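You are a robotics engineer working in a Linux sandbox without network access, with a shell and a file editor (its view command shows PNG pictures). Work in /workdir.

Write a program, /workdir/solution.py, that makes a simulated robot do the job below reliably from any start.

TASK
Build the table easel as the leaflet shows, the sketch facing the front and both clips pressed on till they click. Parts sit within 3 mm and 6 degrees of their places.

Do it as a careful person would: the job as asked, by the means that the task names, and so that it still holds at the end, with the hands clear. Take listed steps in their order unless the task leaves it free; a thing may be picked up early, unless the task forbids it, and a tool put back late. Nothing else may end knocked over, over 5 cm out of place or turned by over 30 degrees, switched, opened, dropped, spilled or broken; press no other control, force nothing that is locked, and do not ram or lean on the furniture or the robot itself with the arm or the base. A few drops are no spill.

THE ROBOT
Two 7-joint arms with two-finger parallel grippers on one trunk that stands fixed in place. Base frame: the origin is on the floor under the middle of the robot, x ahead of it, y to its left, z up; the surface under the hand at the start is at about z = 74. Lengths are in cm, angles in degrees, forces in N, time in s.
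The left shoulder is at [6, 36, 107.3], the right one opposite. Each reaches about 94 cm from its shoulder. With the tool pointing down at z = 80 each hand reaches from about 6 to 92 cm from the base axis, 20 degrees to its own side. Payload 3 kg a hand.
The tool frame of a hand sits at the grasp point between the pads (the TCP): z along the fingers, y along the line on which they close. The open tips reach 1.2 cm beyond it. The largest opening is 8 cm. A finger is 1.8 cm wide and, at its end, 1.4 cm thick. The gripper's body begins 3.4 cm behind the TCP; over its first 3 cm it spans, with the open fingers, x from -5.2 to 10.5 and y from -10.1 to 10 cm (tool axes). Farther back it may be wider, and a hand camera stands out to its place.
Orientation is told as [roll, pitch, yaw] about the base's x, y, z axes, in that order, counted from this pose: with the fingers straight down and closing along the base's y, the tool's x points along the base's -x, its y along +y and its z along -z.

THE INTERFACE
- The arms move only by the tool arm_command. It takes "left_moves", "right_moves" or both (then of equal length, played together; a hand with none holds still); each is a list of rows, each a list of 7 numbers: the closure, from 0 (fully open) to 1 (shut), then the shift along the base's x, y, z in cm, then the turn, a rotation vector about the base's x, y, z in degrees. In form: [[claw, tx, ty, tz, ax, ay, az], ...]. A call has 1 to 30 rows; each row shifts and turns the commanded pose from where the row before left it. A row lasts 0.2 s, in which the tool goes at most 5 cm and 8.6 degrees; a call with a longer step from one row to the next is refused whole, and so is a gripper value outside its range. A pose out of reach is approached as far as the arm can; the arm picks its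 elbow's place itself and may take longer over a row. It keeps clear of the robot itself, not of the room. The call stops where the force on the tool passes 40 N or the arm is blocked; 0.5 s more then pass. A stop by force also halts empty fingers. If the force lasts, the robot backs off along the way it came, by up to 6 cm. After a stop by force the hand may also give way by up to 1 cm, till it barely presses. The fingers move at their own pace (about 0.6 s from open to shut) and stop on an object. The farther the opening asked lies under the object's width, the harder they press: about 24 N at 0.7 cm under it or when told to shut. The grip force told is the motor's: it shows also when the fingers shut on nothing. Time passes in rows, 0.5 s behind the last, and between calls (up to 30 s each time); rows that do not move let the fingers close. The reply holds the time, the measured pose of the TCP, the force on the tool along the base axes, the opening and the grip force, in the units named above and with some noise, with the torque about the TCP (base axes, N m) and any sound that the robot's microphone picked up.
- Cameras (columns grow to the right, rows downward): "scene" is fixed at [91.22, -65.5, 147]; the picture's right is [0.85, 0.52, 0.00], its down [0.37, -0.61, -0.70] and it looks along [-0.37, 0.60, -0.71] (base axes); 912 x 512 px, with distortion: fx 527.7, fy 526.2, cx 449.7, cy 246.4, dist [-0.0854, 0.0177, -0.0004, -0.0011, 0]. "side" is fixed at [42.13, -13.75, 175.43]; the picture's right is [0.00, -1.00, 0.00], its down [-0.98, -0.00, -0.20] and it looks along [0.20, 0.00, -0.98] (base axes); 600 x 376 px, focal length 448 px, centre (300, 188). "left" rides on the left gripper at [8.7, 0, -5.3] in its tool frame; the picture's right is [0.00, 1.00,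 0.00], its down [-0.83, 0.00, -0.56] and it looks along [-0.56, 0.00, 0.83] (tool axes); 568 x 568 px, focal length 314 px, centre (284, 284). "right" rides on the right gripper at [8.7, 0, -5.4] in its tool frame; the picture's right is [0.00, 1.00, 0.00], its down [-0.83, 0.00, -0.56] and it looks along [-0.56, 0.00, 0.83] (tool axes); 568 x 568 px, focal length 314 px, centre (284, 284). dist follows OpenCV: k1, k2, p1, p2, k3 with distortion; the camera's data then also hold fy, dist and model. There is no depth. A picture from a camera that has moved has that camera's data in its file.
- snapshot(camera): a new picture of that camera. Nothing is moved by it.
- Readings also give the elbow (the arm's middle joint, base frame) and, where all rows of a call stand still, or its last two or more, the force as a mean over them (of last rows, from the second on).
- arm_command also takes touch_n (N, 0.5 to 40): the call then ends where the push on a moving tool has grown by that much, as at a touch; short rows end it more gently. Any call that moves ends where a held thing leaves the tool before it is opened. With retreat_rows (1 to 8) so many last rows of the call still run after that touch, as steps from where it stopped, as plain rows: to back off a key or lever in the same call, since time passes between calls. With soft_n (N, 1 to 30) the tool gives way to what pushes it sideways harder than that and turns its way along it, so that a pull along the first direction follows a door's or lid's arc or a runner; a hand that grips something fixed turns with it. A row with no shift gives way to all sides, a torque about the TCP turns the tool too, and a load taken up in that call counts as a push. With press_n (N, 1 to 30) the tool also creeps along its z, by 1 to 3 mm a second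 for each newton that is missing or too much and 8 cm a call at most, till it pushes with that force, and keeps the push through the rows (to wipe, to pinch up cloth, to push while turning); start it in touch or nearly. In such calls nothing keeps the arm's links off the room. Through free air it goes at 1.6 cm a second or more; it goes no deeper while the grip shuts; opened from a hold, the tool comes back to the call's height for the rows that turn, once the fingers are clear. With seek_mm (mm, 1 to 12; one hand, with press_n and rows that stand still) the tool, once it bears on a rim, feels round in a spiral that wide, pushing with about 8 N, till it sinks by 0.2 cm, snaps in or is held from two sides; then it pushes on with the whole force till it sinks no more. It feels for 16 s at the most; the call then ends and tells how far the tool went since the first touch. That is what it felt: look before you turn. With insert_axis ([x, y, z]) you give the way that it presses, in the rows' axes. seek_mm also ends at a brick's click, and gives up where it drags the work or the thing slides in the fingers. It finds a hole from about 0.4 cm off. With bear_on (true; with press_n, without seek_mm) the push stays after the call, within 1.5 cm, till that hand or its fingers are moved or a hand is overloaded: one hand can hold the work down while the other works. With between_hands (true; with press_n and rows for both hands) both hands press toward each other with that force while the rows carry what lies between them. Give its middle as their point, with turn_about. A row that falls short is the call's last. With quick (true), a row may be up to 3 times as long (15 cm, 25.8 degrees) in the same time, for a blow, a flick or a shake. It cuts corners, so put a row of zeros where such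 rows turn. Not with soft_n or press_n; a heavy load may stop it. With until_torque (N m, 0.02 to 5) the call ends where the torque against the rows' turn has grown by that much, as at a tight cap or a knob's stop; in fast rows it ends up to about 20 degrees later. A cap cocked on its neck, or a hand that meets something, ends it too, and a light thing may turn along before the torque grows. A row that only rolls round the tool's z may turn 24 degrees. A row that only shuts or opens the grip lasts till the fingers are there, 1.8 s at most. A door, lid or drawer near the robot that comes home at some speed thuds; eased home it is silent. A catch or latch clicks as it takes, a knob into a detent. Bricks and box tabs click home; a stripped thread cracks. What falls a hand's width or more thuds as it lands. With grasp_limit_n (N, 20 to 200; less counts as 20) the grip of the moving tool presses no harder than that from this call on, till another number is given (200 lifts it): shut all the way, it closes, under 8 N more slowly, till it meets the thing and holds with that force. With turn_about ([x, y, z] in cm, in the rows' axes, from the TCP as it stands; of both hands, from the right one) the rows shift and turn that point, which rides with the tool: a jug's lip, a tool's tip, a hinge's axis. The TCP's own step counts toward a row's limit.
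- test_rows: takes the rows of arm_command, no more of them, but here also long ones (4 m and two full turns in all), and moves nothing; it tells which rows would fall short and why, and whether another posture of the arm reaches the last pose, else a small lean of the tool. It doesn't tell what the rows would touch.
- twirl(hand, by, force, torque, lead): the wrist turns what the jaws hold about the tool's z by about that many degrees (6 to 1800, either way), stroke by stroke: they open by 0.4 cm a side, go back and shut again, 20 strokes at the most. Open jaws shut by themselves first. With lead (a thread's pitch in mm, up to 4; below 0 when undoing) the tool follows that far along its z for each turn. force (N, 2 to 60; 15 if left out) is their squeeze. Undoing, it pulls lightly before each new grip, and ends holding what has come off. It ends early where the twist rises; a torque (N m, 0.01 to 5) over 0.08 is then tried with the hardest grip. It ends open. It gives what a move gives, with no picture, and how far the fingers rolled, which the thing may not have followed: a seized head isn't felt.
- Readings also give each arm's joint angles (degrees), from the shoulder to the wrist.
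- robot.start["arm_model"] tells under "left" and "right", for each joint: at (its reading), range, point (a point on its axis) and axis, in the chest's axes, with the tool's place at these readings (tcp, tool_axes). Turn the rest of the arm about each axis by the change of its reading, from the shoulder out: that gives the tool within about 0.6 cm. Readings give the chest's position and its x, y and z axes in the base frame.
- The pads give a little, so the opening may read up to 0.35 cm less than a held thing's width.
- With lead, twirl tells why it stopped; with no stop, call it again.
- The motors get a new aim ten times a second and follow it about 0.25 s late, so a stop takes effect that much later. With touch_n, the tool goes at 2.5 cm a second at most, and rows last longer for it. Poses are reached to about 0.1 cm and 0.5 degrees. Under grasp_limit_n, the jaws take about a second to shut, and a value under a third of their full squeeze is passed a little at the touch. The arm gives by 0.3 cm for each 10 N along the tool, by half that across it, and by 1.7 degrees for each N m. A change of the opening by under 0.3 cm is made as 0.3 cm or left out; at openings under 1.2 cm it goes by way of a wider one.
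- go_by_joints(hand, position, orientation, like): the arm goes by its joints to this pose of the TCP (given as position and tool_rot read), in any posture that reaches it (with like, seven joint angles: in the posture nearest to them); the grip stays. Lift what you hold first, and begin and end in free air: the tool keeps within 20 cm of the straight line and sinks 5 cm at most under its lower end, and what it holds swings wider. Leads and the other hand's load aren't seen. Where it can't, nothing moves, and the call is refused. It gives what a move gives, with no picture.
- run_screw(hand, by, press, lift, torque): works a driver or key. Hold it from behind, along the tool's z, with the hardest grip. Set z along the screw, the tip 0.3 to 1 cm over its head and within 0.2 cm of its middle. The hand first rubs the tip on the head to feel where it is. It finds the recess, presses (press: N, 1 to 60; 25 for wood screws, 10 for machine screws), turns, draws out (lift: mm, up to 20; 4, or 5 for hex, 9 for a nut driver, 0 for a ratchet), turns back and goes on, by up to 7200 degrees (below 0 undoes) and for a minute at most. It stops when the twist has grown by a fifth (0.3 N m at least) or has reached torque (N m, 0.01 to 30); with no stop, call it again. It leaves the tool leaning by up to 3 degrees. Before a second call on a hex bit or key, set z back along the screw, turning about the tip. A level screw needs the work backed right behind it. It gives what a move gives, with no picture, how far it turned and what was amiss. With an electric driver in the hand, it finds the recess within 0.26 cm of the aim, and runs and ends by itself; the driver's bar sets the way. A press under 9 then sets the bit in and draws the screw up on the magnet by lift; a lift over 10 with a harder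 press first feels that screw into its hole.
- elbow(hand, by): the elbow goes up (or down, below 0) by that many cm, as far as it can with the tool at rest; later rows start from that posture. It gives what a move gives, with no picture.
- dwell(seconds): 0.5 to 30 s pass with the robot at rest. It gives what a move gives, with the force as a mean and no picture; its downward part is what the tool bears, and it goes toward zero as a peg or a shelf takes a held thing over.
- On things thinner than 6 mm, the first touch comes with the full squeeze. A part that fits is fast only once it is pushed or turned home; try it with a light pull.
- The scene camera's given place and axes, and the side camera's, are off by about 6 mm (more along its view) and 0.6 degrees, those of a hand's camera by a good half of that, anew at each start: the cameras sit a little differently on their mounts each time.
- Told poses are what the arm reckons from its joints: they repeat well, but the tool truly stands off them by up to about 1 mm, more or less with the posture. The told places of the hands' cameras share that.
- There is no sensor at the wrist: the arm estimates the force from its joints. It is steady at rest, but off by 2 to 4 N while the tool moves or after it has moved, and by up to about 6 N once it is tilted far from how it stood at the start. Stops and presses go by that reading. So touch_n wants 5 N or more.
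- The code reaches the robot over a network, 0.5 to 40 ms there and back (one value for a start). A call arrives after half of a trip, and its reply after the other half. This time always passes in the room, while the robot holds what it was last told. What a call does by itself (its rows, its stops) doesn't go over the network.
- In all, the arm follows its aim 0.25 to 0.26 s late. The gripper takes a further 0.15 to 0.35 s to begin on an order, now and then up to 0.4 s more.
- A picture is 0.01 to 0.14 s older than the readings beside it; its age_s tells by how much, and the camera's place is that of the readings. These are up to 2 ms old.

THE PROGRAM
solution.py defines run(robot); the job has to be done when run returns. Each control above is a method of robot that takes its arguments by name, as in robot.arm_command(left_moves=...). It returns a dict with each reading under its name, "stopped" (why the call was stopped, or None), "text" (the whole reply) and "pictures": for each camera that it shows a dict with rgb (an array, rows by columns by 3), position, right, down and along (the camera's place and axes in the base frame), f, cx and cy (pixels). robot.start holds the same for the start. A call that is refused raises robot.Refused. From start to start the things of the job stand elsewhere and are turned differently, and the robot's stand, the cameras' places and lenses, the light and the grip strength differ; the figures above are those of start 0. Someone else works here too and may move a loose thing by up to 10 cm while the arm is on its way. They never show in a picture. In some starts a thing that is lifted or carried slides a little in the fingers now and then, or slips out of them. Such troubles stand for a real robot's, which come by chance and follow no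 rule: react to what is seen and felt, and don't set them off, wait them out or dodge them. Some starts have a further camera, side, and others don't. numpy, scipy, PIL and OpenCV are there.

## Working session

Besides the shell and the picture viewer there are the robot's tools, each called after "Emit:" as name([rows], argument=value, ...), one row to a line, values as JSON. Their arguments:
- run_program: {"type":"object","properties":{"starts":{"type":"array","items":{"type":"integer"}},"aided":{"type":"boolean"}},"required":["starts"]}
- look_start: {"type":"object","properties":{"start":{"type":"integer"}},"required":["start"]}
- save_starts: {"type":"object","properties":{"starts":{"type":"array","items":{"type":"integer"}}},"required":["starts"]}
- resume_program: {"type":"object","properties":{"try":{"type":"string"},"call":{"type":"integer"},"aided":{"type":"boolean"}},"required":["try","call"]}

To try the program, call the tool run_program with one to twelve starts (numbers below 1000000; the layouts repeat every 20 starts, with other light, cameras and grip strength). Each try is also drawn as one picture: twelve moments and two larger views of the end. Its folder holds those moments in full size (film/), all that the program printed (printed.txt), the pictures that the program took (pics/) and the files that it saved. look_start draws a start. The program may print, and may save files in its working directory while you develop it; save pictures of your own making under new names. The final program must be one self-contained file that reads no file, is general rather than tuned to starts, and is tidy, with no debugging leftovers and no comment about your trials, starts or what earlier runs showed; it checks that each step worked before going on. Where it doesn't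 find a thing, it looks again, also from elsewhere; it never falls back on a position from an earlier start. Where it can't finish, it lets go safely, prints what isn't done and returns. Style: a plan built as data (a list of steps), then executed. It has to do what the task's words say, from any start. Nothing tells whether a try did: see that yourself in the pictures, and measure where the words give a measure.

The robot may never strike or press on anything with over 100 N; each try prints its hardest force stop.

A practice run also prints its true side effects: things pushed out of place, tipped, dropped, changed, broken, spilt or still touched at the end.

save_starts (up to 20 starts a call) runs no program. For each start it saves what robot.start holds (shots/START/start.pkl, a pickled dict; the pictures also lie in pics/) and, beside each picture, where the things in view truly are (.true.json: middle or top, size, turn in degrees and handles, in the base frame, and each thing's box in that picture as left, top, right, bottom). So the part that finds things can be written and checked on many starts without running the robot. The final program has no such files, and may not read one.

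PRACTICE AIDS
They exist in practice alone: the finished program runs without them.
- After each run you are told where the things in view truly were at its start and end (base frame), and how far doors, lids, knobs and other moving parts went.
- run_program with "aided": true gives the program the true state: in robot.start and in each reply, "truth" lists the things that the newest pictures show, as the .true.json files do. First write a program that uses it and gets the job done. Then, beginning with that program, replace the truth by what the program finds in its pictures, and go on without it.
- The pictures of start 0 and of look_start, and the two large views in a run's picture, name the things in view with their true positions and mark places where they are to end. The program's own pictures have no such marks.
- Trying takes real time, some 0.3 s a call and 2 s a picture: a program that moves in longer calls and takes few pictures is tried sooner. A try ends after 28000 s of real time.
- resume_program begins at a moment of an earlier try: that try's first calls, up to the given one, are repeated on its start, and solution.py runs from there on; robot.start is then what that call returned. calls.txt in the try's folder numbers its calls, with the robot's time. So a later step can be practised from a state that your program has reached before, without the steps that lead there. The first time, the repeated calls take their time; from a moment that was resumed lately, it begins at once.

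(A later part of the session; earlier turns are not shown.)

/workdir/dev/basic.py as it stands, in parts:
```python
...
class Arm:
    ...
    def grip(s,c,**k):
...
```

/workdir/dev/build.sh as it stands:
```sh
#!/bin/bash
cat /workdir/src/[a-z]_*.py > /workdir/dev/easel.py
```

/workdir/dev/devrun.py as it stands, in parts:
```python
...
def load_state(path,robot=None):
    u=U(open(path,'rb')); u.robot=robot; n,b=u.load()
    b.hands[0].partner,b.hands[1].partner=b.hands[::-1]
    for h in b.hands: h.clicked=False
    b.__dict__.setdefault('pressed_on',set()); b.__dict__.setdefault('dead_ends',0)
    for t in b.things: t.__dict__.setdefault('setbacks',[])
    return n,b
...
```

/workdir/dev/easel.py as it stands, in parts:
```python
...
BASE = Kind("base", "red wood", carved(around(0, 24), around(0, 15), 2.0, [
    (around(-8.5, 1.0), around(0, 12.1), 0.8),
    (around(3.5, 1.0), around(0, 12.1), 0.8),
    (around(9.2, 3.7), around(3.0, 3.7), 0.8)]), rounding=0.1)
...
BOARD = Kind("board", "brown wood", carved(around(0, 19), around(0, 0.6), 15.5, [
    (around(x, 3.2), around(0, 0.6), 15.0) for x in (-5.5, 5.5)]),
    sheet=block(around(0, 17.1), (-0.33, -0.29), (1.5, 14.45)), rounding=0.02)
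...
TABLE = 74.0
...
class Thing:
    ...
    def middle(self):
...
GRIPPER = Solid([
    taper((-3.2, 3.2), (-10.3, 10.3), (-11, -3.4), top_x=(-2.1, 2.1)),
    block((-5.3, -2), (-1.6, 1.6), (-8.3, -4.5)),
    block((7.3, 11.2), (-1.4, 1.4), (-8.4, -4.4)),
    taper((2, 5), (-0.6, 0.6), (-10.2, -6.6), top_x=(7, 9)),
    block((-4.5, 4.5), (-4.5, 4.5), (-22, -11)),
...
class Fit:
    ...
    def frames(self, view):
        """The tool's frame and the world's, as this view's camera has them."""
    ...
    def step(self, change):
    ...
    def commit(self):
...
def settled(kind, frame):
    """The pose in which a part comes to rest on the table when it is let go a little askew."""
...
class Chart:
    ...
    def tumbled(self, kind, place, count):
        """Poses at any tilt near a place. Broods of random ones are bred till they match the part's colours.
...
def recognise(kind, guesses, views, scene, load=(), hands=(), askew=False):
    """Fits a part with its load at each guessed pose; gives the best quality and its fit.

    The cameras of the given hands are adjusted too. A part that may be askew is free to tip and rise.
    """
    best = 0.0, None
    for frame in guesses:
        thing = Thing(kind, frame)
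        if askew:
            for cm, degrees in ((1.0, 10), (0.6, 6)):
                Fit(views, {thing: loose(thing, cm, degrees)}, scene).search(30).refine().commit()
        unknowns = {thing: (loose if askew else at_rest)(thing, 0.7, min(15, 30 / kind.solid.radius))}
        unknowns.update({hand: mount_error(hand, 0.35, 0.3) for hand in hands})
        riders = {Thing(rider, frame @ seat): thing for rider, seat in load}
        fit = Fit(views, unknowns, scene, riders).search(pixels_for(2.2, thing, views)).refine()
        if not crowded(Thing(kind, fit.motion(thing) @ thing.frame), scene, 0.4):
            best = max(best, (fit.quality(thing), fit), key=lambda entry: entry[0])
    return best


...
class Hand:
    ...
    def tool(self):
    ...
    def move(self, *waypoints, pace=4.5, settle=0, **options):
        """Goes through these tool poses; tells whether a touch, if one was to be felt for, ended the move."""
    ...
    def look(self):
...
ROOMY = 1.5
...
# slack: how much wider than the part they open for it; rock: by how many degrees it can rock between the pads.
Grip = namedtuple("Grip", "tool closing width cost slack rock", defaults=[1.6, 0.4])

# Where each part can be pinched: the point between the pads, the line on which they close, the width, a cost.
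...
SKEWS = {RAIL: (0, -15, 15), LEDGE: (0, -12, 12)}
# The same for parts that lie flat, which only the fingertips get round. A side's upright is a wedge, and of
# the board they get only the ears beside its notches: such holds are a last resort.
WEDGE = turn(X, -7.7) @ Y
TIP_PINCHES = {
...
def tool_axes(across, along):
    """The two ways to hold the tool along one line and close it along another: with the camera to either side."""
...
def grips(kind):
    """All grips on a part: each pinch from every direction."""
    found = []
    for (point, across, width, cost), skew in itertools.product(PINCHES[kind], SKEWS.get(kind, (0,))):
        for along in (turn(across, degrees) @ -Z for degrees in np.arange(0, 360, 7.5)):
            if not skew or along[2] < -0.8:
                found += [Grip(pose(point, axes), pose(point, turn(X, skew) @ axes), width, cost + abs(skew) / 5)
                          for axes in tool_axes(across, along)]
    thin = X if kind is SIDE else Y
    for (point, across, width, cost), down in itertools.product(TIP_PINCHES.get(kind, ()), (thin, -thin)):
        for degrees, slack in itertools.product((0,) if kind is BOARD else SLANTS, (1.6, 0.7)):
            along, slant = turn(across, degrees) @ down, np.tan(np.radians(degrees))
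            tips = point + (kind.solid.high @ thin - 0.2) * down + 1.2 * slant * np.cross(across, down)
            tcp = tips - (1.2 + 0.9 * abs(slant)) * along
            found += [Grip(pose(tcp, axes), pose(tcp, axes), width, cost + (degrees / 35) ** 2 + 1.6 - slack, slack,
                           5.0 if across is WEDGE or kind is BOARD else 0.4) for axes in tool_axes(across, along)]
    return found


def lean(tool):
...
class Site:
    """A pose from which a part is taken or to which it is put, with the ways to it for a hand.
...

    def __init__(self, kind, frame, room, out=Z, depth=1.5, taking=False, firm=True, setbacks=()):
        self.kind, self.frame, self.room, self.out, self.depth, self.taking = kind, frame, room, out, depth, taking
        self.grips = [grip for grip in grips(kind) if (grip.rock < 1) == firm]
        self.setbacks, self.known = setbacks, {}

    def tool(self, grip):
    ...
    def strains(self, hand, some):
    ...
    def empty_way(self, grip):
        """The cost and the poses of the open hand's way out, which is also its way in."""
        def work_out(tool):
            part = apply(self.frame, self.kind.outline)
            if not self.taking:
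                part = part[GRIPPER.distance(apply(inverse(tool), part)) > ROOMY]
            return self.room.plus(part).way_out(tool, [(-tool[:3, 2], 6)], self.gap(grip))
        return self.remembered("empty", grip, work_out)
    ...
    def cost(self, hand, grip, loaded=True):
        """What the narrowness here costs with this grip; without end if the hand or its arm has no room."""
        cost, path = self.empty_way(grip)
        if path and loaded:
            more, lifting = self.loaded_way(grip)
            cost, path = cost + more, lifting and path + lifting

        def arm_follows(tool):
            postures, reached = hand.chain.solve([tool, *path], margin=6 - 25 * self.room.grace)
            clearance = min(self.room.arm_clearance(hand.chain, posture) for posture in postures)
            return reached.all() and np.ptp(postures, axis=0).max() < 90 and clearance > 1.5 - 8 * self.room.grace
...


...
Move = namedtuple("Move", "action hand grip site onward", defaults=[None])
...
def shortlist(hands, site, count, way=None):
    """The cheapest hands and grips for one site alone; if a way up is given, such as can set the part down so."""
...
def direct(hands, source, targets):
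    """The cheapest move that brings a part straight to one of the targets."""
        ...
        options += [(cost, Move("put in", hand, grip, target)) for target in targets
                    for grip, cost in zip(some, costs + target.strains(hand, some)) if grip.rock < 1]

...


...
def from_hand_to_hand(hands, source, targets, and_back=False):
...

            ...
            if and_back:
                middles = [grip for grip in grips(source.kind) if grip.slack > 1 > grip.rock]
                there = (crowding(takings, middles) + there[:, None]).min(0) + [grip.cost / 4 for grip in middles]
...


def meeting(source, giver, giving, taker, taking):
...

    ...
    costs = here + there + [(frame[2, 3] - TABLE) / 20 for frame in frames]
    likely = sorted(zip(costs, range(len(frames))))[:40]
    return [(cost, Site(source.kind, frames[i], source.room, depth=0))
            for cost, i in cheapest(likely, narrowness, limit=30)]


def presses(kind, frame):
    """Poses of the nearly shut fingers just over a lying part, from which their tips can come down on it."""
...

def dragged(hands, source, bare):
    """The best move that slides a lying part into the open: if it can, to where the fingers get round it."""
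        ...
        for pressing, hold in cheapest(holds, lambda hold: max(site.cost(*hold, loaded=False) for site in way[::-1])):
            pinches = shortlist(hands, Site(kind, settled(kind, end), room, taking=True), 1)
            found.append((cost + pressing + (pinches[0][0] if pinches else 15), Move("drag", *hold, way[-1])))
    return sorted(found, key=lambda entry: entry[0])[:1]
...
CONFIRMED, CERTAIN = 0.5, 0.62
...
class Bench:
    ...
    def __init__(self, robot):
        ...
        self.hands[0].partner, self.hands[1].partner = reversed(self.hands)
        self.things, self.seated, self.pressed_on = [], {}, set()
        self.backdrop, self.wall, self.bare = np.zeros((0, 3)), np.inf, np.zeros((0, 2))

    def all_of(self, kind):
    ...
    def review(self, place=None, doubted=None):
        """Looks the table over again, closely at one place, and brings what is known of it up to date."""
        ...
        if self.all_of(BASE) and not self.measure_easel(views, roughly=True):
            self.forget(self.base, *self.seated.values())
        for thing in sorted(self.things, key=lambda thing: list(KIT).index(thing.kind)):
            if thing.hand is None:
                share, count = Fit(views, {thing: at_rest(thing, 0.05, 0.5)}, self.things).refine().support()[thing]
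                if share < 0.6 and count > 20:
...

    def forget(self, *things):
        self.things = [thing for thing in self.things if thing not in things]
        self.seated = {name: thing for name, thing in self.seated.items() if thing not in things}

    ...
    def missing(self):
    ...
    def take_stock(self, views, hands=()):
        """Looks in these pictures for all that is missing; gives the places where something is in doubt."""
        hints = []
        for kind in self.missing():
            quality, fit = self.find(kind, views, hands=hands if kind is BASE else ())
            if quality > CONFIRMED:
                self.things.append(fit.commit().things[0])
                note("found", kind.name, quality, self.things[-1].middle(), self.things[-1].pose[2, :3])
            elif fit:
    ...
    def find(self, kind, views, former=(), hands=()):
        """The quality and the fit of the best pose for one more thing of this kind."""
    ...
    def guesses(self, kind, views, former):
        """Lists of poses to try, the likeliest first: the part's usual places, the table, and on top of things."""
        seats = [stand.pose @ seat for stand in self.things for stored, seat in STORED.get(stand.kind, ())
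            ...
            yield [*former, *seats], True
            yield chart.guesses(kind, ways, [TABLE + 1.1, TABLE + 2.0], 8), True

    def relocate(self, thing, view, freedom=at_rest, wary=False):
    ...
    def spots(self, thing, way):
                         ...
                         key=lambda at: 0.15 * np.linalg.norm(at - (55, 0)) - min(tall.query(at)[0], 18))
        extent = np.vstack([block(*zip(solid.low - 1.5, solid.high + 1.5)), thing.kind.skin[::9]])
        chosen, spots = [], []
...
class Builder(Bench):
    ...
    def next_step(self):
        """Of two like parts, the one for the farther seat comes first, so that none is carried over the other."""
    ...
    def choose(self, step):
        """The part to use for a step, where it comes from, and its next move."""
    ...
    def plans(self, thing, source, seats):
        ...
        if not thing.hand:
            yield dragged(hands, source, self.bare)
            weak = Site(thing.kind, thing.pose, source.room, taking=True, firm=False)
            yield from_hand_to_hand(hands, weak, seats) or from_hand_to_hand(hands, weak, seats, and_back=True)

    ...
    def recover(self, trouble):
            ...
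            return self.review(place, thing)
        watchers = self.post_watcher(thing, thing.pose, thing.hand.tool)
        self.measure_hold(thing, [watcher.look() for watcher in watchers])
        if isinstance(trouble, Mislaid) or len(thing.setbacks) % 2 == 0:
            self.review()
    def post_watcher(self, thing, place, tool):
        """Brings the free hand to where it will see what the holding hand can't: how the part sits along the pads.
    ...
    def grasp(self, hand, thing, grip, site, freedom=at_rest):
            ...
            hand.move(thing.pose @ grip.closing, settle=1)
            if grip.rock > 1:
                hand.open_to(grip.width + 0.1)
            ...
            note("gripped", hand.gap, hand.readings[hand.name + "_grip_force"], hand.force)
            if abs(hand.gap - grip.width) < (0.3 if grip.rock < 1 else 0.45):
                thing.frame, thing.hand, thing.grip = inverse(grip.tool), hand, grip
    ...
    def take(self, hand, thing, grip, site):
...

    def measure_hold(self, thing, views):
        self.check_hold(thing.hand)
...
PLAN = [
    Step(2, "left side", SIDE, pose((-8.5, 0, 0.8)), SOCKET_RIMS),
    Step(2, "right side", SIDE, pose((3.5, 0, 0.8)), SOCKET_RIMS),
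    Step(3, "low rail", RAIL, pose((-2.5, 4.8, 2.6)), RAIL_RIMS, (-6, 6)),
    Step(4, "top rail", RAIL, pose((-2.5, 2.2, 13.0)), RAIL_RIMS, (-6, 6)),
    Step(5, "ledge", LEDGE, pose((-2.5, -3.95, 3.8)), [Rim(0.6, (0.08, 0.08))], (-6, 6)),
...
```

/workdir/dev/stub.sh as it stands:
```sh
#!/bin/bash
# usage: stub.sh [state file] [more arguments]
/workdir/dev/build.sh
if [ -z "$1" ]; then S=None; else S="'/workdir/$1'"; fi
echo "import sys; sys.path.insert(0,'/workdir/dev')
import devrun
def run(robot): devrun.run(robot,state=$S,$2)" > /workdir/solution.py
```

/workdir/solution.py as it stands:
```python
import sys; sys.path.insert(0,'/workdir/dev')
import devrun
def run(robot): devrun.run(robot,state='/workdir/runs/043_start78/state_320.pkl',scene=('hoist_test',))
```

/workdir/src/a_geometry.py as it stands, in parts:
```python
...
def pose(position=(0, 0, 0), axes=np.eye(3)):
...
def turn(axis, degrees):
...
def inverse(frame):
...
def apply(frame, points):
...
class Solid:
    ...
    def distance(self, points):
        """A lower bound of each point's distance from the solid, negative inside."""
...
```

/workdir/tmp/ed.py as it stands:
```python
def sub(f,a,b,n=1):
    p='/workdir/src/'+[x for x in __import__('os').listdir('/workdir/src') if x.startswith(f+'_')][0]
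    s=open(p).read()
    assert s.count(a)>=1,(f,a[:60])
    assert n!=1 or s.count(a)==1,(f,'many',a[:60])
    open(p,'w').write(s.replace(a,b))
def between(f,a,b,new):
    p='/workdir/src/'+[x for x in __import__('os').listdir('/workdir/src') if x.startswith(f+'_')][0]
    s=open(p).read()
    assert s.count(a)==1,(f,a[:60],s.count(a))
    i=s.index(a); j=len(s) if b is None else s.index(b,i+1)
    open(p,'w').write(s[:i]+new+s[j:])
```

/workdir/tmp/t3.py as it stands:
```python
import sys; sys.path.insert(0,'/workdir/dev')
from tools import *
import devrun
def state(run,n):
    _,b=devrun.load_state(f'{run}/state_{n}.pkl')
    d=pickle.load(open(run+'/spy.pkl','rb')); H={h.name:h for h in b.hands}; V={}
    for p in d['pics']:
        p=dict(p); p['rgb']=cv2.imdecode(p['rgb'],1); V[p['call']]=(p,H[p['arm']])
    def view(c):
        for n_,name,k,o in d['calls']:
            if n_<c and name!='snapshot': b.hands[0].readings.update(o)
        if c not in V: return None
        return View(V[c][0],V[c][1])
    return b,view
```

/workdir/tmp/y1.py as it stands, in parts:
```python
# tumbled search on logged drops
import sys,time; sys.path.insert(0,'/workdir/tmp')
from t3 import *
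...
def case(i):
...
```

```bash
cd /workdir; grep -n "rock\|firm" src/*.py | cut -c1-170; cat > tmp/edit13.py <<'EOF'
import sys; sys.path.insert(0,'/workdir/tmp')
from ed import *
sub('h','''Grip = namedtuple("Grip", "tool closing width cost slack rock", defaults=[1.6, 0.4])
''','''FIRM, HINGED, WEDGED = 0.4, 2.0, 5.0
Grip = namedtuple("Grip", "tool closing width cost slack rock", defaults=[1.6, FIRM])
# A part in a hinged grip swings down, unless it is kept this near to upright: the cosine of its tilt.
HANGING = 0.93
''')
sub('h','''# The same for parts that lie flat, which only the fingertips get round. A side's upright is a wedge, and of
# the board they get only the ears beside its notches: such holds are a last resort.
''','''# The same for parts that lie flat, which only the fingertips get round. A side's upright is a wedge, and of
# the board they get only the ears beside its notches, which turn between them as on a hinge.
''')
sub('h','''            found += [Grip(pose(tcp, axes), pose(tcp, axes), width, cost + (degrees / 35) ** 2 + 1.6 - slack, slack,
                           5.0 if across is WEDGE or kind is BOARD else 0.4) for axes in tool_axes(across, along)]
''','''            rock = HINGED if kind is BOARD else WEDGED if across is WEDGE else FIRM
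            found += [Grip(pose(tcp, axes), pose(tcp, axes), width, cost + (degrees / 35) ** 2 + 1.6 - slack, slack,
                           rock) for axes in tool_axes(across, along)]
''')
sub('h','taking=False, firm=True, setbacks=()','taking=False, hold=FIRM, setbacks=()')
sub('h','if (grip.rock < 1) == firm]','if grip.rock == hold]')
sub('h','''                part = part[GRIPPER.distance(apply(inverse(tool), part)) > ROOMY]
''','''                part = part[(GRIPPER.distance(apply(inverse(tool), part)) > ROOMY) & (grip.rock != HINGED)]
''')
sub('h','''        cost, path = self.empty_way(grip)
        if path and loaded:
''','''        if grip.rock == HINGED and not self.taking and self.frame[2, 2] < HANGING:
            return np.inf
        cost, path = self.empty_way(grip)
        if path and loaded:
''')
sub('h','target.strains(hand, some)) if grip.rock < 1]','target.strains(hand, some)) if grip.rock != WEDGED]')
sub('h','if grip.slack > 1 > grip.rock]','if grip.slack > 1 and grip.rock == FIRM]')
sub('h','''    likely = sorted(zip(costs, range(len(frames))))[:40]
''','''    likely = sorted((cost, i) for i, cost in enumerate(costs) if giving.rock != HINGED or frames[i][2, 2] > HANGING)[:40]
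''')
sub('h','''            pinches = shortlist(hands, Site(kind, settled(kind, end), room, taking=True), 1)
''','''            there = Site(kind, settled(kind, end), room, taking=True, hold=HINGED if kind is BOARD else FIRM)
            pinches = shortlist(hands, there, 1)
''')
sub('h','''def presses(kind, frame):''','''def hoisted(hands, source):
    """The cheapest move that lifts a lying board by one of its ears, till it hangs free."""
    site = Site(source.kind, source.frame, source.room, depth=19, taking=True, hold=HINGED, setbacks=source.setbacks)
    return [(cost, Move("hoist", *hold, site)) for cost, hold in shortlist(hands, site, 1)]


def presses(kind, frame):''')
sub('j','''            yield dragged(hands, source, self.bare)
            weak = Site(thing.kind, thing.pose, source.room, taking=True, firm=False)
''','''            yield hoisted(hands, source) or dragged(hands, source, self.bare)
            weak = Site(thing.kind, thing.pose, source.room, taking=True, hold=WEDGED)
''')
sub('j','''        if thing.hand is None:
            self.take(move.hand''','''        if move.action == "hoist":
            return self.hoist(move.hand, thing, move.grip, move.site)
        if thing.hand is None:
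            self.take(move.hand''')
sub('j','''        watchers = self.post_watcher(thing, thing.pose, thing.hand.tool)
        self.measure_hold(thing, [watcher.look() for watcher in watchers])
''','''        self.inspect_hold(thing)
''')
sub('j','''            if grip.rock > 1:''','''            if grip.rock != FIRM:''')
sub('j','(0.3 if grip.rock < 1 else 0.45)','(0.45 if grip.rock == WEDGED else 0.3)')
sub('j','''    def measure_hold(self, thing, views):''','''    def hoist(self, hand, thing, grip, site):
        """Lifts the board by an ear. It swings down about it, as far as the friction of the pads allows."""
        self.take(hand, thing, grip, site)
        ear, tilt = (0, 0, 15.3), np.degrees(np.arctan2(-thing.pose[2, 1], thing.pose[2, 2]))
        thing.frame = thing.frame @ pose(ear, turn(X, tilt - np.clip(tilt, -33, 33))) @ inverse(pose(ear))
        thing.grip = grip._replace(tool=inverse(thing.frame))
        self.inspect_hold(thing)

    def inspect_hold(self, thing):
        self.measure_hold(thing, [hand.look() for hand in self.post_watcher(thing, thing.pose, thing.hand.tool)])

    def measure_hold(self, thing, views):''')
sub('i','''        self.things, self.seated, self.pressed_on = [], {}, set()
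''','''        self.things, self.seated, self.pressed_on = [], {}, set()
        self.last_places, self.last_built = {}, []
''')
sub('i','''            self.forget(self.base, *self.seated.values())
''','''            self.last_built = [(step.kind, step.seat) for step in PLAN if step.name in self.seated]
            self.forget(self.base, *self.seated.values())
''')
sub('i','''    def forget(self, *things):
''','''    def forget(self, *things):
        self.last_places.update({thing.kind: thing.middle() for thing in things})
''')
sub('i','''        best = 0.0, None
        for guesses, askew in self.guesses(kind, views, former):
''','''        load += self.last_built if kind is BASE else []
        best = 0.0, None
        for guesses, askew in self.guesses(kind, views, former):
''')
sub('i','''            yield chart.guesses(kind, ways, [TABLE + 1.1, TABLE + 2.0], 8), True
''','''            place = apply(former[0], kind.solid.middle) if former else self.last_places.get(kind)
            yield [] if place is None else chart.tumbled(kind, place, 4), True
            yield chart.guesses(kind, ways, [TABLE + 1.1, TABLE + 2.0], 8), True
''')
sub('i','''        """Lists of poses to try, the likeliest first: the part's usual places, the table, and on top of things."""''','''        """Lists of poses to try, and whether askew: the part's usual places, the table, on and against things."""''')
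sub('i','''        extent = np.vstack([block''','''        extent = np.vstack([block''')
EOF
python3 tmp/edit13.py; dev/build.sh
sed -i "s/b.__dict__.setdefault('dead_ends',0)/b.__dict__.setdefault('dead_ends',0); b.__dict__.setdefault('last_places',{}); b.__dict__.setdefault('last_built',[])/" dev/devrun.py
cat > tmp/y3.py <<'EOF'
from y1 import *
b,t,views,place,true=case(15)
easel.note=lambda *a:print(*map(devrun.fmt,a))
b.last_places[BOARD]=place
b.look_at=lambda p:[]; b.park=lambda h:None; b.look_round=lambda l:list(views)
t0=time.time(); b.review(place); print(time.time()-t0,list(b.seated))
t0=time.time(); t,src,m=b.choose(b.next_step()); print(t.middle(),m.action,m.hand.name,m.grip.tool[:3,3],lean(src.tool(m.grip)),time.time()-t0)
EOF
python3 tmp/y3.py
```

```text
src/d_fit.py:38:    pads, rock = pose(0.3 * Z), thing.grip.rock
src/d_fit.py:40:    return Unknown(pads, (shift, 0.1, shift), (rock, degrees, rock), flat + start, start)
src/d_fit.py:215:        """For each thing, the share of its edge points that the pictures confirm, and their number.
src/h_grips.py:6:# slack: how much wider than the part they open for it; rock: by how many degrees it can rock between the pads.
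src/h_grips.py:7:Grip = namedtuple("Grip", "tool closing width cost slack rock", defaults=[1.6, 0.4])
src/h_grips.py:109:    def __init__(self, kind, frame, room, out=Z, depth=1.5, taking=False, firm=True, setbacks=()):
src/h_grips.py:111:        self.grips = [grip for grip in grips(kind) if (grip.rock < 1) == firm]
src/h_grips.py:214:                    for grip, cost in zip(some, costs + target.strains(hand, some)) if grip.rock < 1]
src/h_grips.py:280:                middles = [grip for grip in grips(source.kind) if grip.slack > 1 > grip.rock]
src/i_bench.py:239:        Gives the share of its edges that the pictures then confirm.
src/j_work.py:95:            weak = Site(thing.kind, thing.pose, source.room, taking=True, firm=False)
src/j_work.py:187:            if grip.rock > 1:
src/j_work.py:191:            if abs(hand.gap - grip.width) < (0.3 if grip.rock < 1 else 0.45):
seeking board 3 False 0.04
seeking board 14 False 0.31
seeking board 3 True 0.31
seeking board 16 True 0.86
found board 0.86 [61.46 -10.49 77.16] [0.22 -0.97 0.11]
measure si 0.16/654 si 0.31/687 ra 0.15/419 ra 0.11/1281 le 0.24/1200 ba 0.24/1418 [-0.01 0.1 -0.04]
doubt holder 0.06 1031
seeking holder 1 False 0.02
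seeking holder 8 False 0.58
reconsider holder 0.01 0.58
moved [76.62 -14.41 76.09] [0.01 0 1]
doubt clip 0 143
seeking clip 3 False 0.71
reconsider clip 0 0.71
moved [73.58 -18.55 78.05] [0.01 0 1]
doubt clip 0 121
seeking clip 2 False 0.7
reconsider clip 0 0.7
moved [73.21 -10.58 77.93] [0.01 -0.01 1]
seeking base 0 False 0
seeking base 8 False 0.64
found base 0.64 [58.95 5.25 74.98] [0 0 1]
seeking side 6 False 0.52
seeking side 14 False 0.52
seeking side 6 True 0.53
seeking side 16 True 0.53
seeking side 8 True 0.53
found side 0.53 [55.59 4.36 82.31] [-0.01 -0.01 1]
seeking side 5 False 0.47
seeking side 14 False 0.47
seeking side 5 True 0.47
seeking side 16 True 0.48
seeking side 8 True 0.48
seeking ledge 1 False 0.57
seeking ledge 13 False 0.57
seeking ledge 1 True 0.57
seeking ledge 16 True 0.57
seeking ledge 8 True 0.57
found ledge 0.57 [60.33 9.75 78.89] [0 0 1]
seeking rail 4 False 0.79
found rail 0.79 [61.98 3.83 88.39] [0 0 1]
seeking rail 3 False 0.7
found rail 0.7 [62.69 1.31 77.93] [0 0.01 1]
seeking side 5 False 0.66
found side 0.66 [67.21 7.42 82.24] [-0.01 0 1]
  seated left side [-0.12 0.1 -0.03 0.09 0.61 0.67]
  seated right side [-0.1 -0.07 0.04 -0.41 0.58 1.02]
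  seated low rail [-0.07 -0.01 -0.06 0.47 0.04 0.04]
  seated top rail [-0.04 -0.01 0.01 0.02 0 0.02]
  seated ledge [-0.02 -0.03 -0.03 0.03 0.09 -0.37]
81.9271502494812 ['left side', 'right side', 'low rail', 'top rail', 'ledge']
[ 61.46182537 -10.48989051  77.15764131] hoist right [-8.3  -1.1  16.05] 14.392738719402985 0.06875467300415039
```

```bash
cd /workdir; cat > tmp/edit14.py <<'EOF'
import sys; sys.path.insert(0,'/workdir/tmp')
from ed import *
sub('i','''            self.forget(self.base, *self.seated.values())
''','''            self.forget(self.base, *self.seated.values())
            self.take_stock(views)
''')
sub('i','''        for kind in self.missing():
            quality, fit = self.find(kind, views, hands=hands if kind is BASE else ())
            if quality > CONFIRMED:
                self.things.append(fit.commit().things[0])
''','''        for kind in (kind for kind in self.missing() if kind in self.missing()):
            quality, fit = self.find(kind, views, hands=hands if kind is BASE else ())
            if quality > CONFIRMED:
                self.things += fit.commit().things[:None if kind is BASE else 1]
''')
sub('i','''        """Looks in these pictures for all that is missing; gives the places where something is in doubt."""
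''','''        """Looks in these pictures for all that is missing; gives the places where something is in doubt.

        A base that is found again brings along what was built on it.
        """
''')
EOF
python3 tmp/edit14.py; dev/build.sh; python3 tmp/y3.py;  dev/stub.sh runs/043_start78/state_309.pkl "until='left clip',most=6"; sed -i "s/until='left clip'/until='right clip'/" solution.py; grep -n "====" runs/042_start78/log.txt
```

```text
seeking board 3 False 0.04
seeking board 14 False 0.31
seeking board 3 True 0.31
seeking board 16 True 0.86
found board 0.86 [61.46 -10.49 77.16] [0.22 -0.97 0.11]
measure si 0.16/654 si 0.31/687 ra 0.15/419 ra 0.11/1281 le 0.24/1200 ba 0.24/1418 [-0.01 0.1 -0.04]
seeking base 0 False 0
seeking base 8 False 0.64
found base 0.64 [60.33 9.72 78.92] [0 0 1]
doubt holder 0.06 1031
seeking holder 1 False 0.02
seeking holder 8 False 0.6
reconsider holder 0.01 0.6
moved [76.64 -14.42 76.08] [0.01 0 1]
doubt clip 0 143
seeking clip 5 False 0.71
reconsider clip 0 0.71
moved [73.58 -18.55 78.04] [0.01 0 1]
doubt clip 0 121
seeking clip 4 False 0.71
reconsider clip 0 0.71
moved [73.21 -10.57 77.92] [0.01 -0.01 1]
  seated left side [0 0 0 0 0 0]
  seated right side [0 0 0 0 0 0]
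  seated low rail [0 0 0 0 0 0]
  seated top rail [0 0 0 0 0 0]
  seated ledge [0 0 0 0 0 0]
29.992273092269897 ['left side', 'right side', 'low rail', 'top rail', 'ledge']
[ 61.46182537 -10.48989051  77.15764131] hoist right [-8.3  -1.1  16.05] 14.392738719402985 0.06861495971679688
31:20 24s ==== right side
57:58 93s ==== left side
83:96 137s ==== low rail
124:153 207s ==== top rail
165:209 268s ==== ledge
196:253 324s ==== board
223:292 374s ==== left clip
261:340 430s ==== right clip
314:397 489s ==== cup
```

```bash
cd /workdir; dev/stub.sh runs/043_start78/state_309.pkl "until='left clip',most=6"; sed -n 308,310p runs/043_start78/calls.txt
```

```text
308 404.3 s snapshot
309 404.4 s snapshot
310 414.3 s test_rows
```

Emit:
resume_program(try="043_start78", call=309, aided=true)

```text
start 78: the program ran to its end; ended at 478 s after 49 calls; force stops 0; side effects: none; picture: runs/045_start78/film.png
truly, at the start (base frame, cm): easel base middle [59.2, 1.6, 75.0], turned -177.0 degrees; easel side middle [65.9, 28.3, 82.1], turned -84.0 degrees; easel side middle [66.7, 20.4, 82.1], turned -84.0 degrees; cross rail middle [56.4, 23.3, 76.2], turned -84.0 degrees; cross rail middle [42.0, 22.1, 75.4], turned 113.0 degrees; pencil ledge middle [40.7, -1.9, 75.1], turned -100.0 degrees; drawing board middle [69.2, -19.9, 82.2], turned -93.0 degrees; stump cup middle [40.1, -29.5, 77.0], turned -37.0 degrees; board clip middle [62.3, -15.5, 77.9], turned -93.0 degrees; board clip middle [61.8, -23.5, 77.9], turned -93.0 degrees; slotted rack middle [61.3, 23.8, 74.9], turned -84.0 degrees; board holder middle [65.2, -19.7, 76.0], turned -93.0 degrees; eraser pack middle [67.0, -47.0, 74.9], turned -83.0 degrees; brown mailer left inner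 wall middle [49.6, -51.6, 74.1], turned to 0.0 degrees (shut 90.0, open 0.0); brown mailer left wall top middle [49.6, -54.5, 74.1], turned to 0.0 degrees (shut 90.0, open 0.0); brown mailer left back ear middle [58.0, -57.9, 74.1], turned to 0.0 degrees (shut 90.0, open 0.0)
truly, at the end (base frame, cm): easel base middle [59.2, 1.6, 75.0], turned -177.0 degrees; easel side middle [67.6, 2.1, 82.3], turned -177.0 degrees; easel side middle [55.7, 1.4, 82.3], turned -177.0 degrees; cross rail middle [61.8, -0.4, 88.4], turned -177.0 degrees; cross rail middle [62.0, -3.0, 78.0], turned -177.0 degrees; pencil ledge middle [61.4, 5.7, 78.9], turned -177.0 degrees; drawing board middle [61.5, 2.3, 86.8], turned -177.0 degrees; stump cup middle [40.1, -29.5, 77.0], turned -37.0 degrees; board clip middle [62.3, -15.5, 77.9], turned -93.0 degrees; board clip middle [61.8, -23.5, 77.9], turned -93.0 degrees; easel leaflet middle [90.1, 6.3, 87.3], turned -86.0 degrees; board holder middle [65.2, -19.7, 76.0], turned -93.0 degrees; slotted rack middle [61.3, 23.8, 74.9], turned -84.0 degrees
truly, parts that move: brown mailer left inner wall turns from 90 (shut) to 0 (open) degrees: 0 at the start, 0 to 0 on the way, 0 at the end; brown mailer left wall top turns from 90 (shut) to 0 (open) degrees: 0 at the start, 0 to 0 on the way, 0 at the end; brown mailer left back ear turns from 90 (shut) to 0 (open) degrees: 0 at the start, 0 to 0 on the way, 0 at the end; brown mailer left lid wing turns from 90 (shut) to 0 (open) degrees: 0 at the start, 0 to 0 on the way, 0 at the end; brown mailer left outer wall turns from 90 (shut) to 0 (open) degrees: -0 at the start, -0 to -0 on the way, -0 at the end
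```

```bash
cd /workdir; grep -v seated runs/045_start78/log.txt | cut -c1-200 | head -70
```

```text
309 404s ==== board
309 404s way board hoist right [-8.3 -1.1 16.05] 2.4 0.16 [58.97 -33.06 74.22] None
314 412s relocate board 0.95 0.96 394 [-0.06 -0.13 0.04] [-0.24 -0.02 0.04]
317 416s relocate board 0.8 0.62 181 [-0.07 0.04 0.02] [0.02 -0.01 0.12]
320 419s gripped 2.39 22 [-0.3 0 1.2]
327 439s watcher [20.44 -6.21 13.48] 55.6
329 439s refit board 0.14 (0.97 490) [0 -0.06 -0.12] [2.23 6.39 -0.5]
329 439s ==== board
329 439s way board put in right [-8.25 0.1 16.54] 2.4 8.49 [61.53 4.74 79.5] None
335 454s measure si 0.98/50 si 0.96/75 ra 0.99/109 ra 0.93/161 le 0.83/23 ba 0.87/141
335 454s measure si 0.98/49 si 0.95/75 ra 0.99/109 ra 0.93/161 le 0.65/49 ba 0.85/142 bo 0.81/229
335 454s at [9.09] [[-0.02 -2.87]] 0
338 460s watcher [30.92 -5.23 18.55] 27.6
340 460s measure si 0.92/59 si 0.92/138 ra 0.99/140 ra 0.92/206 le 0.88/128 ba 0.89/387 [-0.04 -0.01 0.19]
340 460s measure si 0.92/59 si 0.93/138 ra 0.99/140 ra 0.93/206 le 0.88/124 ba 0.89/389 bo 0.81/357 [-0.02 -0.01 0.04]
340 460s at [9.03] [[-0.07 -2.78]] 0
344 465s measure si 0.93/75 si 0.88/187 ra 0.97/172 ra 0.97/197 le 0.88/78 ba 0.87/374 [-0.04 -0.06 0.14]
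344 465s measure si 0.95/75 si 0.88/188 ra 0.97/172 ra 0.97/197 le 0.88/77 ba 0.84/373 bo 0.86/295 [-0.02 -0.04 0.03]
344 465s at [1.67] [[-0.04 -0.44]] 0.01
344 465s rim 0.7 0 [0 0]
347 470s down -0.35 False [0.35] [[-0.05 -0.12]] [-0.6 1.3 -0.3]
349 470s measure si 0.95/78 si 0.85/162 ra 0.98/177 ra 0.96/192 le 0.84/69 ba 0.83/371 [-0.06 -0.06 0.12]
349 470s measure si 0.94/78 si 0.84/161 ra 0.98/177 ra 0.97/192 le 0.81/69 ba 0.83/370 bo 0.80/286 [-0.04 -0.04 0.02]
349 470s at [0.34] [[-0.1 -0.05]] 0.01
351 473s home 0 [-0.05] [[0.01 0.08]] [0.7 0.3 2.9] (0 0)
353 473s measure si 0.94/89 si 0.84/158 ra 0.98/180 ra 0.97/185 le 0.87/69 ba 0.87/375 [-0.06 -0.03 0.19]
353 473s measure si 0.94/89 si 0.84/160 ra 0.98/181 ra 0.96/183 le 0.90/69 ba 0.80/374 bo 0.80/269 [-0.02 -0.04 0]
353 473s at [-0.02] [[0.06 -0.03]] 0
358 478s measure si 0.84/63 si 0.82/142 ra 1.00/146 ra 0.95/190 le 0.79/68 ba 0.89/346 [-0.04 -0.02 0.17]
358 478s released 0.91 [-0.03 -0.15 -0.05 -0.56 0.33 -0.21]
358 478s TRUE les [0.09 -0.03 0] ris [0.01 -0.01 0] lor [-0.03 -0.05 0.01] tor [0.03 -0.07 0] lel [0.07 -0.02 -0.05] bob [0.17 -0.11 -0.04] lec [5.89 15.46 -15.62] ric [-5.11 15.46 -15.62] cuc [11.65 
358 478s real 100.56
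```

```bash
cd /workdir; sed -n '/^97 .*====/,/^192 .*====/p' runs/042_start71/log.txt | grep -v "measure\|seated" | cut -c1-170; echo; sed -n '/^153 .*====/,/^305 .*====/p' runs/042_start79/log.txt | grep -v "measure\|seated" | cut -c1-170
```

```text
97 140s ==== low rail
97 140s way low rail put in left [0.6 0 1.8] 0.9 0.21 [60.51 -2.24 76.65] None
102 154s relocate rail 0.99 1 140 [0.02 0.05 0.03] [0.11 0.01 0.01]
105 157s relocate rail 0.98 0.99 121 [0 -0.03 0] [-0.47 -0.03 0.05]
107 159s gripped 0.86 37.7 [-1.9 1.1 0.2]
112 165s refit rail 0.2 (0.74 109) [0.16 -0.01 1.98] [-0.18 7.52 0.05]
112 165s refit rail 0.74 (0.94 108) [0.15 -0.02 2.02] [-0.07 8.5 0.12]
112 165s at [17.5 15.74] [[-0.36 0.13] [-0.48 0.13]] -0.01
115 173s watcher [5.1 -30.61 12.72] 27.55
117 173s at [17.47 15.67] [[-0.31 0.13] [-0.49 0.17]] 0.04
121 180s at [3.69 3.68] [[-0.01 0.07] [-0.06 0.08]] 0.05
121 180s rim 2.8 1 [0 0.25]
124 185s down -0.35 False [3.19 2.48] [[0.02 0.25] [-0.05 0.27]] [-2.2 1.5 1.4]
126 185s at [3.21 2.49] [[0.02 0.26] [-0.03 0.29]] 0.03
126 185s rim 2.8 0 [0 0.25]
129 189s down -0.35 False [2.5 1.78] [[0.04 0.33] [-0.01 0.26]] [-3 1.9 2.2]
131 189s at [2.46 1.75] [[0.04 0.32] [-0.05 0.26]] 0.07
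131 189s rim 1.4 1 [0 0]
135 194s down -0.35 False [1.78 1.03] [[0.07 0] [-0.02 0]] [-1.6 2 -0.3]
137 194s at [1.81 1.04] [[0.07 0.01] [-0.01 0.04]] 0.06
137 194s rim 1.4 0 [0 0]
140 198s down -0.35 False [1.25 0.52] [[0.07 0.03] [-0.01 0.05]] [-0.6 0.6 1.7]
142 198s refit rail 0.77 (0.85 156) [-0.03 0 0.03] [-0.23 2.17 0.05]
142 198s at [1.41 0.22] [[-0.03 0.1] [-0.07 0.09]] -0.02
142 198s rim 1.4 0 [0 0]
146 204s down -0.35 False [1.18 0.43] [[0.06 0.04] [0.05 0.02]] [-3.6 0.9 1.8]
148 204s at [1.34 0.24] [[0.09 0.04] [-0.06 0.02]] 0.1
148 204s rim 1.4 0 [0.02 0.04]
152 209s down -0.35 False [1.23 0.5] [[0.16 0.12] [0.03 0.12]] [-4.2 -0.7 3.1]
154 209s at [1.41 0.24] [[-0.02 0.08] [-0.08 0.1]] 0
154 209s rim 1.4 0 [-0.02 -0.04]
158 214s down -0.35 False [0.99 0.32] [[0 -0.01] [-0.02 -0.01]] [-2.7 0.7 0.5]
160 214s at [0.97 0.29] [[0.06 0] [-0.04 0.02]] 0.08
161 217s home 0 [0.71 0.6] [[-0.04 0.01] [-0.11 0.02]] [-2.4 0.9 0.7] (0.03 0)
163 217s at [0.7 0.58] [[0.04 -0.01] [-0.08 0.01]] 0.12
164 219s home 0 [0.68 0.52] [[0.1 0.05] [-0.02 0.06]] [-2.1 0.6 0.4] (0.09 0)
166 219s at [0.69 0.53] [[0.06 0.02] [-0.03 0.03]] 0.09
167 221s home 0 [0.68 0.57] [[0.06 0.03] [-0.03 0.06]] [-2 0.9 -1] (0.04 0)
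169 221s at [0.69 0.56] [[0.05 0.02] [-0.04 0.06]] 0.09
170 222s home 0 [0.7 0.57] [[0.06 0.03] [-0.03 0.07]] [-2.7 1.2 -0.7] (0.04 0)
172 222s at [0.69 0.56] [[0.05 0.01] [-0.04 0.07]] 0.08
174 228s PRINT Looking again, because the part does not go in.
174 228s TROUBLE the part does not go in
179 233s watcher [-10.2 23.14 10.64] 27.55
181 233s ==== low rail
181 233s way low rail set down left [0.93 -0.03 3.87] 0.9 14.91 [68 14.4 74] None
192 257s relocate rail 0.99 0.98 151 [0.07 0.04 0.02] [-0.15 0.08 0.03]
192 257s ==== low rail

153 203s ==== top rail
153 203s way top rail put in left [0 0 2.6] 0.9 0.08 [49.01 1.67 86.99] None
158 214s relocate rail 1 1 221 [-0.02 -0.09 0.03] [-0.88 -0.05 0.01]
161 218s relocate rail 0.99 0.96 113 [0.03 0 -0.01] [0.1 -0.01 0.06]
163 220s gripped 0.85 26.3 [1.7 -1.6 1.1]
168 225s at [8.16 8.12] [[0.03 0.01] [0.03 0.02]] 0.01
171 236s watcher [12.6 22.17 10.62] 60.05
173 236s at [8.22 8.24] [[0.03 -0.02] [0.02 -0.01]] 0.01
177 239s at [3.71 3.74] [[0.01 0] [0 0.02]] 0.01
177 239s rim 2.8 0 [0 0.25]
180 244s down -0.35 False [2.48 3.17] [[-0.01 0.22] [-0.04 0.22]] [0 -0.4 -0.9]
182 244s at [2.46 3.15] [[0.04 0.23] [-0.01 0.22]] 0.02
182 244s rim 2.8 1 [0 0.25]
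186 249s down -0.35 False [1.74 2.43] [[0.06 0.23] [0.01 0.24]] [0.3 -0.6 0.6]
188 249s at [1.75 2.44] [[0.06 0.23] [0 0.27]] 0.04
188 249s rim 1.4 0 [0 0]
192 254s down -0.35 False [1.03 1.73] [[0 -0.01] [-0.06 0.01]] [0.1 -3 0.3]
194 254s at [1.03 1.69] [[-0.05 0] [-0.09 0.01]] 0.03
194 254s rim 1.4 1 [0 0]
198 259s down -0.35 False [0.53 1.31] [[0.13 0.06] [0.08 -0.01]] [0.4 0.4 5.5]
200 259s at [0.43 1.46] [[0.06 0.02] [0.08 -0.07]] -0.06
200 259s rim 1.4 1 [0 0]
204 265s down -0.35 False [0.53 1.31] [[-0.02 0.07] [0.02 0]] [1.4 -0.2 6.1]
206 265s at [0.37 1.46] [[0.07 0.03] [0.05 0.09]] -0.03
206 265s rim 1.4 1 [0.02 0.04]
210 270s down -0.35 False [0.57 1.31] [[0.03 0.08] [0.03 0.03]] [-1.8 0.7 2.5]
212 270s at [0.38 1.45] [[0 0.03] [0.03 -0.02]] -0.08
212 270s rim 1.4 1 [-0.02 -0.04]
216 276s down -0.35 False [0.55 1.3] [[-0.05 0.02] [0.01 0.02]] [1.3 -0.8 4]
218 276s at [0.46 1.45] [[0.04 0.03] [0.01 0.05]] -0.01
218 276s rim 1.4 1 [0.02 -0.04]
222 281s down -0.35 False [0.52 1.33] [[0.06 0.03] [0.05 -0.02]] [1.6 -1.9 6.3]
224 281s at [0.4 1.47] [[0.03 0.02] [0.13 -0.05]] -0.15
224 281s rim 1.4 1 [-0.02 0.04]
228 286s down -0.35 False [0.53 1.3] [[-0.09 0.03] [0.03 0.02]] [-0.5 0 5.9]
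230 286s at [0.38 1.47] [[0.04 0.03] [0.05 -0.01]] -0.05
230 286s rim 1.4 1 [0 0]
234 292s down -0.35 False [0.52 1.31] [[0.01 -0.02] [0.04 -0.02]] [0.1 -1 4.5]
236 292s at [0.42 1.48] [[0.05 0.02] [0.1 0]] -0.1
236 292s rim 1.4 1 [0.03 0]
240 298s down -0.35 False [0.58 1.34] [[0.01 0.02] [0.09 0.02]] [0.8 -1.7 4.3]
242 298s at [0.44 1.49] [[0.05 0.03] [0.13 0]] -0.13
242 298s rim 1.4 1 [0 0.08]
246 303s down -0.35 True [0.7 1.42] [[-0.1 0.02] [0.01 0.06]] [0.7 0.5 1]
248 303s at [0.63 1.48] [[0.06 0.02] [0.06 0.01]] -0.04
248 303s rim 1.4 1 [-0.03 0]
252 308s down -0.35 True [0.56 1.34] [[0.03 0.02] [0.04 0.02]] [-0.4 -2.1 0.7]
254 308s at [0.45 1.49] [[0.06 0.03] [0.02 0.11]] -0.01
254 308s rim 1.4 1 [0 -0.08]
258 313s down -0.35 False [0.52 1.32] [[0.05 -0.03] [0.04 -0.05]] [0.3 -0.8 5.5]
260 313s at [0.4 1.48] [[0.06 0.03] [0.11 0.01]] -0.1
260 313s rim 1.4 1 [0.03 0.08]
264 319s down -0.35 True [0.53 1.35] [[0.04 0.06] [0.11 0.06]] [0.5 -2.5 1.1]
266 319s at [0.35 1.49] [[0.06 0.04] [0.11 0.02]] -0.1
266 319s rim 1.4 1 [-0.03 -0.08]
270 324s down -0.35 False [0.54 1.37] [[0 -0.05] [0.07 -0.07]] [-0.5 0.4 5.3]
272 324s at [0.51 1.48] [[0.06 0] [0.09 -0.04]] -0.08
272 324s rim 1.4 1 [0.03 -0.08]
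276 330s down -0.35 True [0.54 1.39] [[0.07 -0.05] [0.11 -0.07]] [0.7 -0.8 0.7]
278 330s at [0.41 1.5] [[0.04 0.03] [0.25 -0.03]] -0.26
278 330s rim 1.4 1 [-0.03 0.08]
282 335s down -0.35 False [0.56 1.35] [[-0.19 0.1] [0.05 0.1]] [0.9 -0.6 6.6]
284 335s at [0.47 1.47] [[0.07 0.05] [0.03 0.09]] 0
284 335s rim 1.4 1 [0.05 0.14]
288 340s down -0.35 True [0.73 1.48] [[0.21 0.17] [0.19 0.12]] [0.4 -0.1 -0.1]
290 340s at [0.65 1.47] [[0.07 0.05] [0.03 0.1]] 0.02
290 340s rim 1.4 1 [-0.05 -0.14]
294 346s down -0.35 False [0.53 1.31] [[0.09 -0.09] [0.04 -0.11]] [0.5 -0.1 6.1]
296 346s at [0.46 1.48] [[0.06 0.03] [0.2 -0.06]] -0.18
298 351s PRINT Looking again, because the part does not go in.
298 351s TROUBLE the part does not go in
303 356s watcher [6.33 24.63 10.65] 60.05
305 356s ==== top rail
```

```bash
cd /workdir; ls; wc -l src/*.py dev/easel.py; python3 dev/final.py tmp/final_try.py; wc -l tmp/final_try.py; cat dev/stub.sh; cat dev/build.sh
```

```text
dev
pics
runs
shots
solution.py
src
start0
tmp
   191 src/a_geometry.py
    63 src/b_parts.py
   133 src/c_view.py
   271 src/d_fit.py
   223 src/e_find.py
   185 src/f_arm.py
   114 src/g_room.py
   408 src/h_grips.py
   318 src/i_bench.py
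   448 src/j_work.py
    56 src/k_plan.py
  2410 dev/easel.py
  4820 total
2376 lines; long: [1501]
2375 tmp/final_try.py
#!/bin/bash
# usage: stub.sh [state file] [more arguments]
/workdir/dev/build.sh
if [ -z "$1" ]; then S=None; else S="'/workdir/$1'"; fi
echo "import sys; sys.path.insert(0,'/workdir/dev')
import devrun
def run(robot): devrun.run(robot,state=$S,$2)" > /workdir/solution.py
#!/bin/bash
cat /workdir/src/[a-z]_*.py > /workdir/dev/easel.py
```

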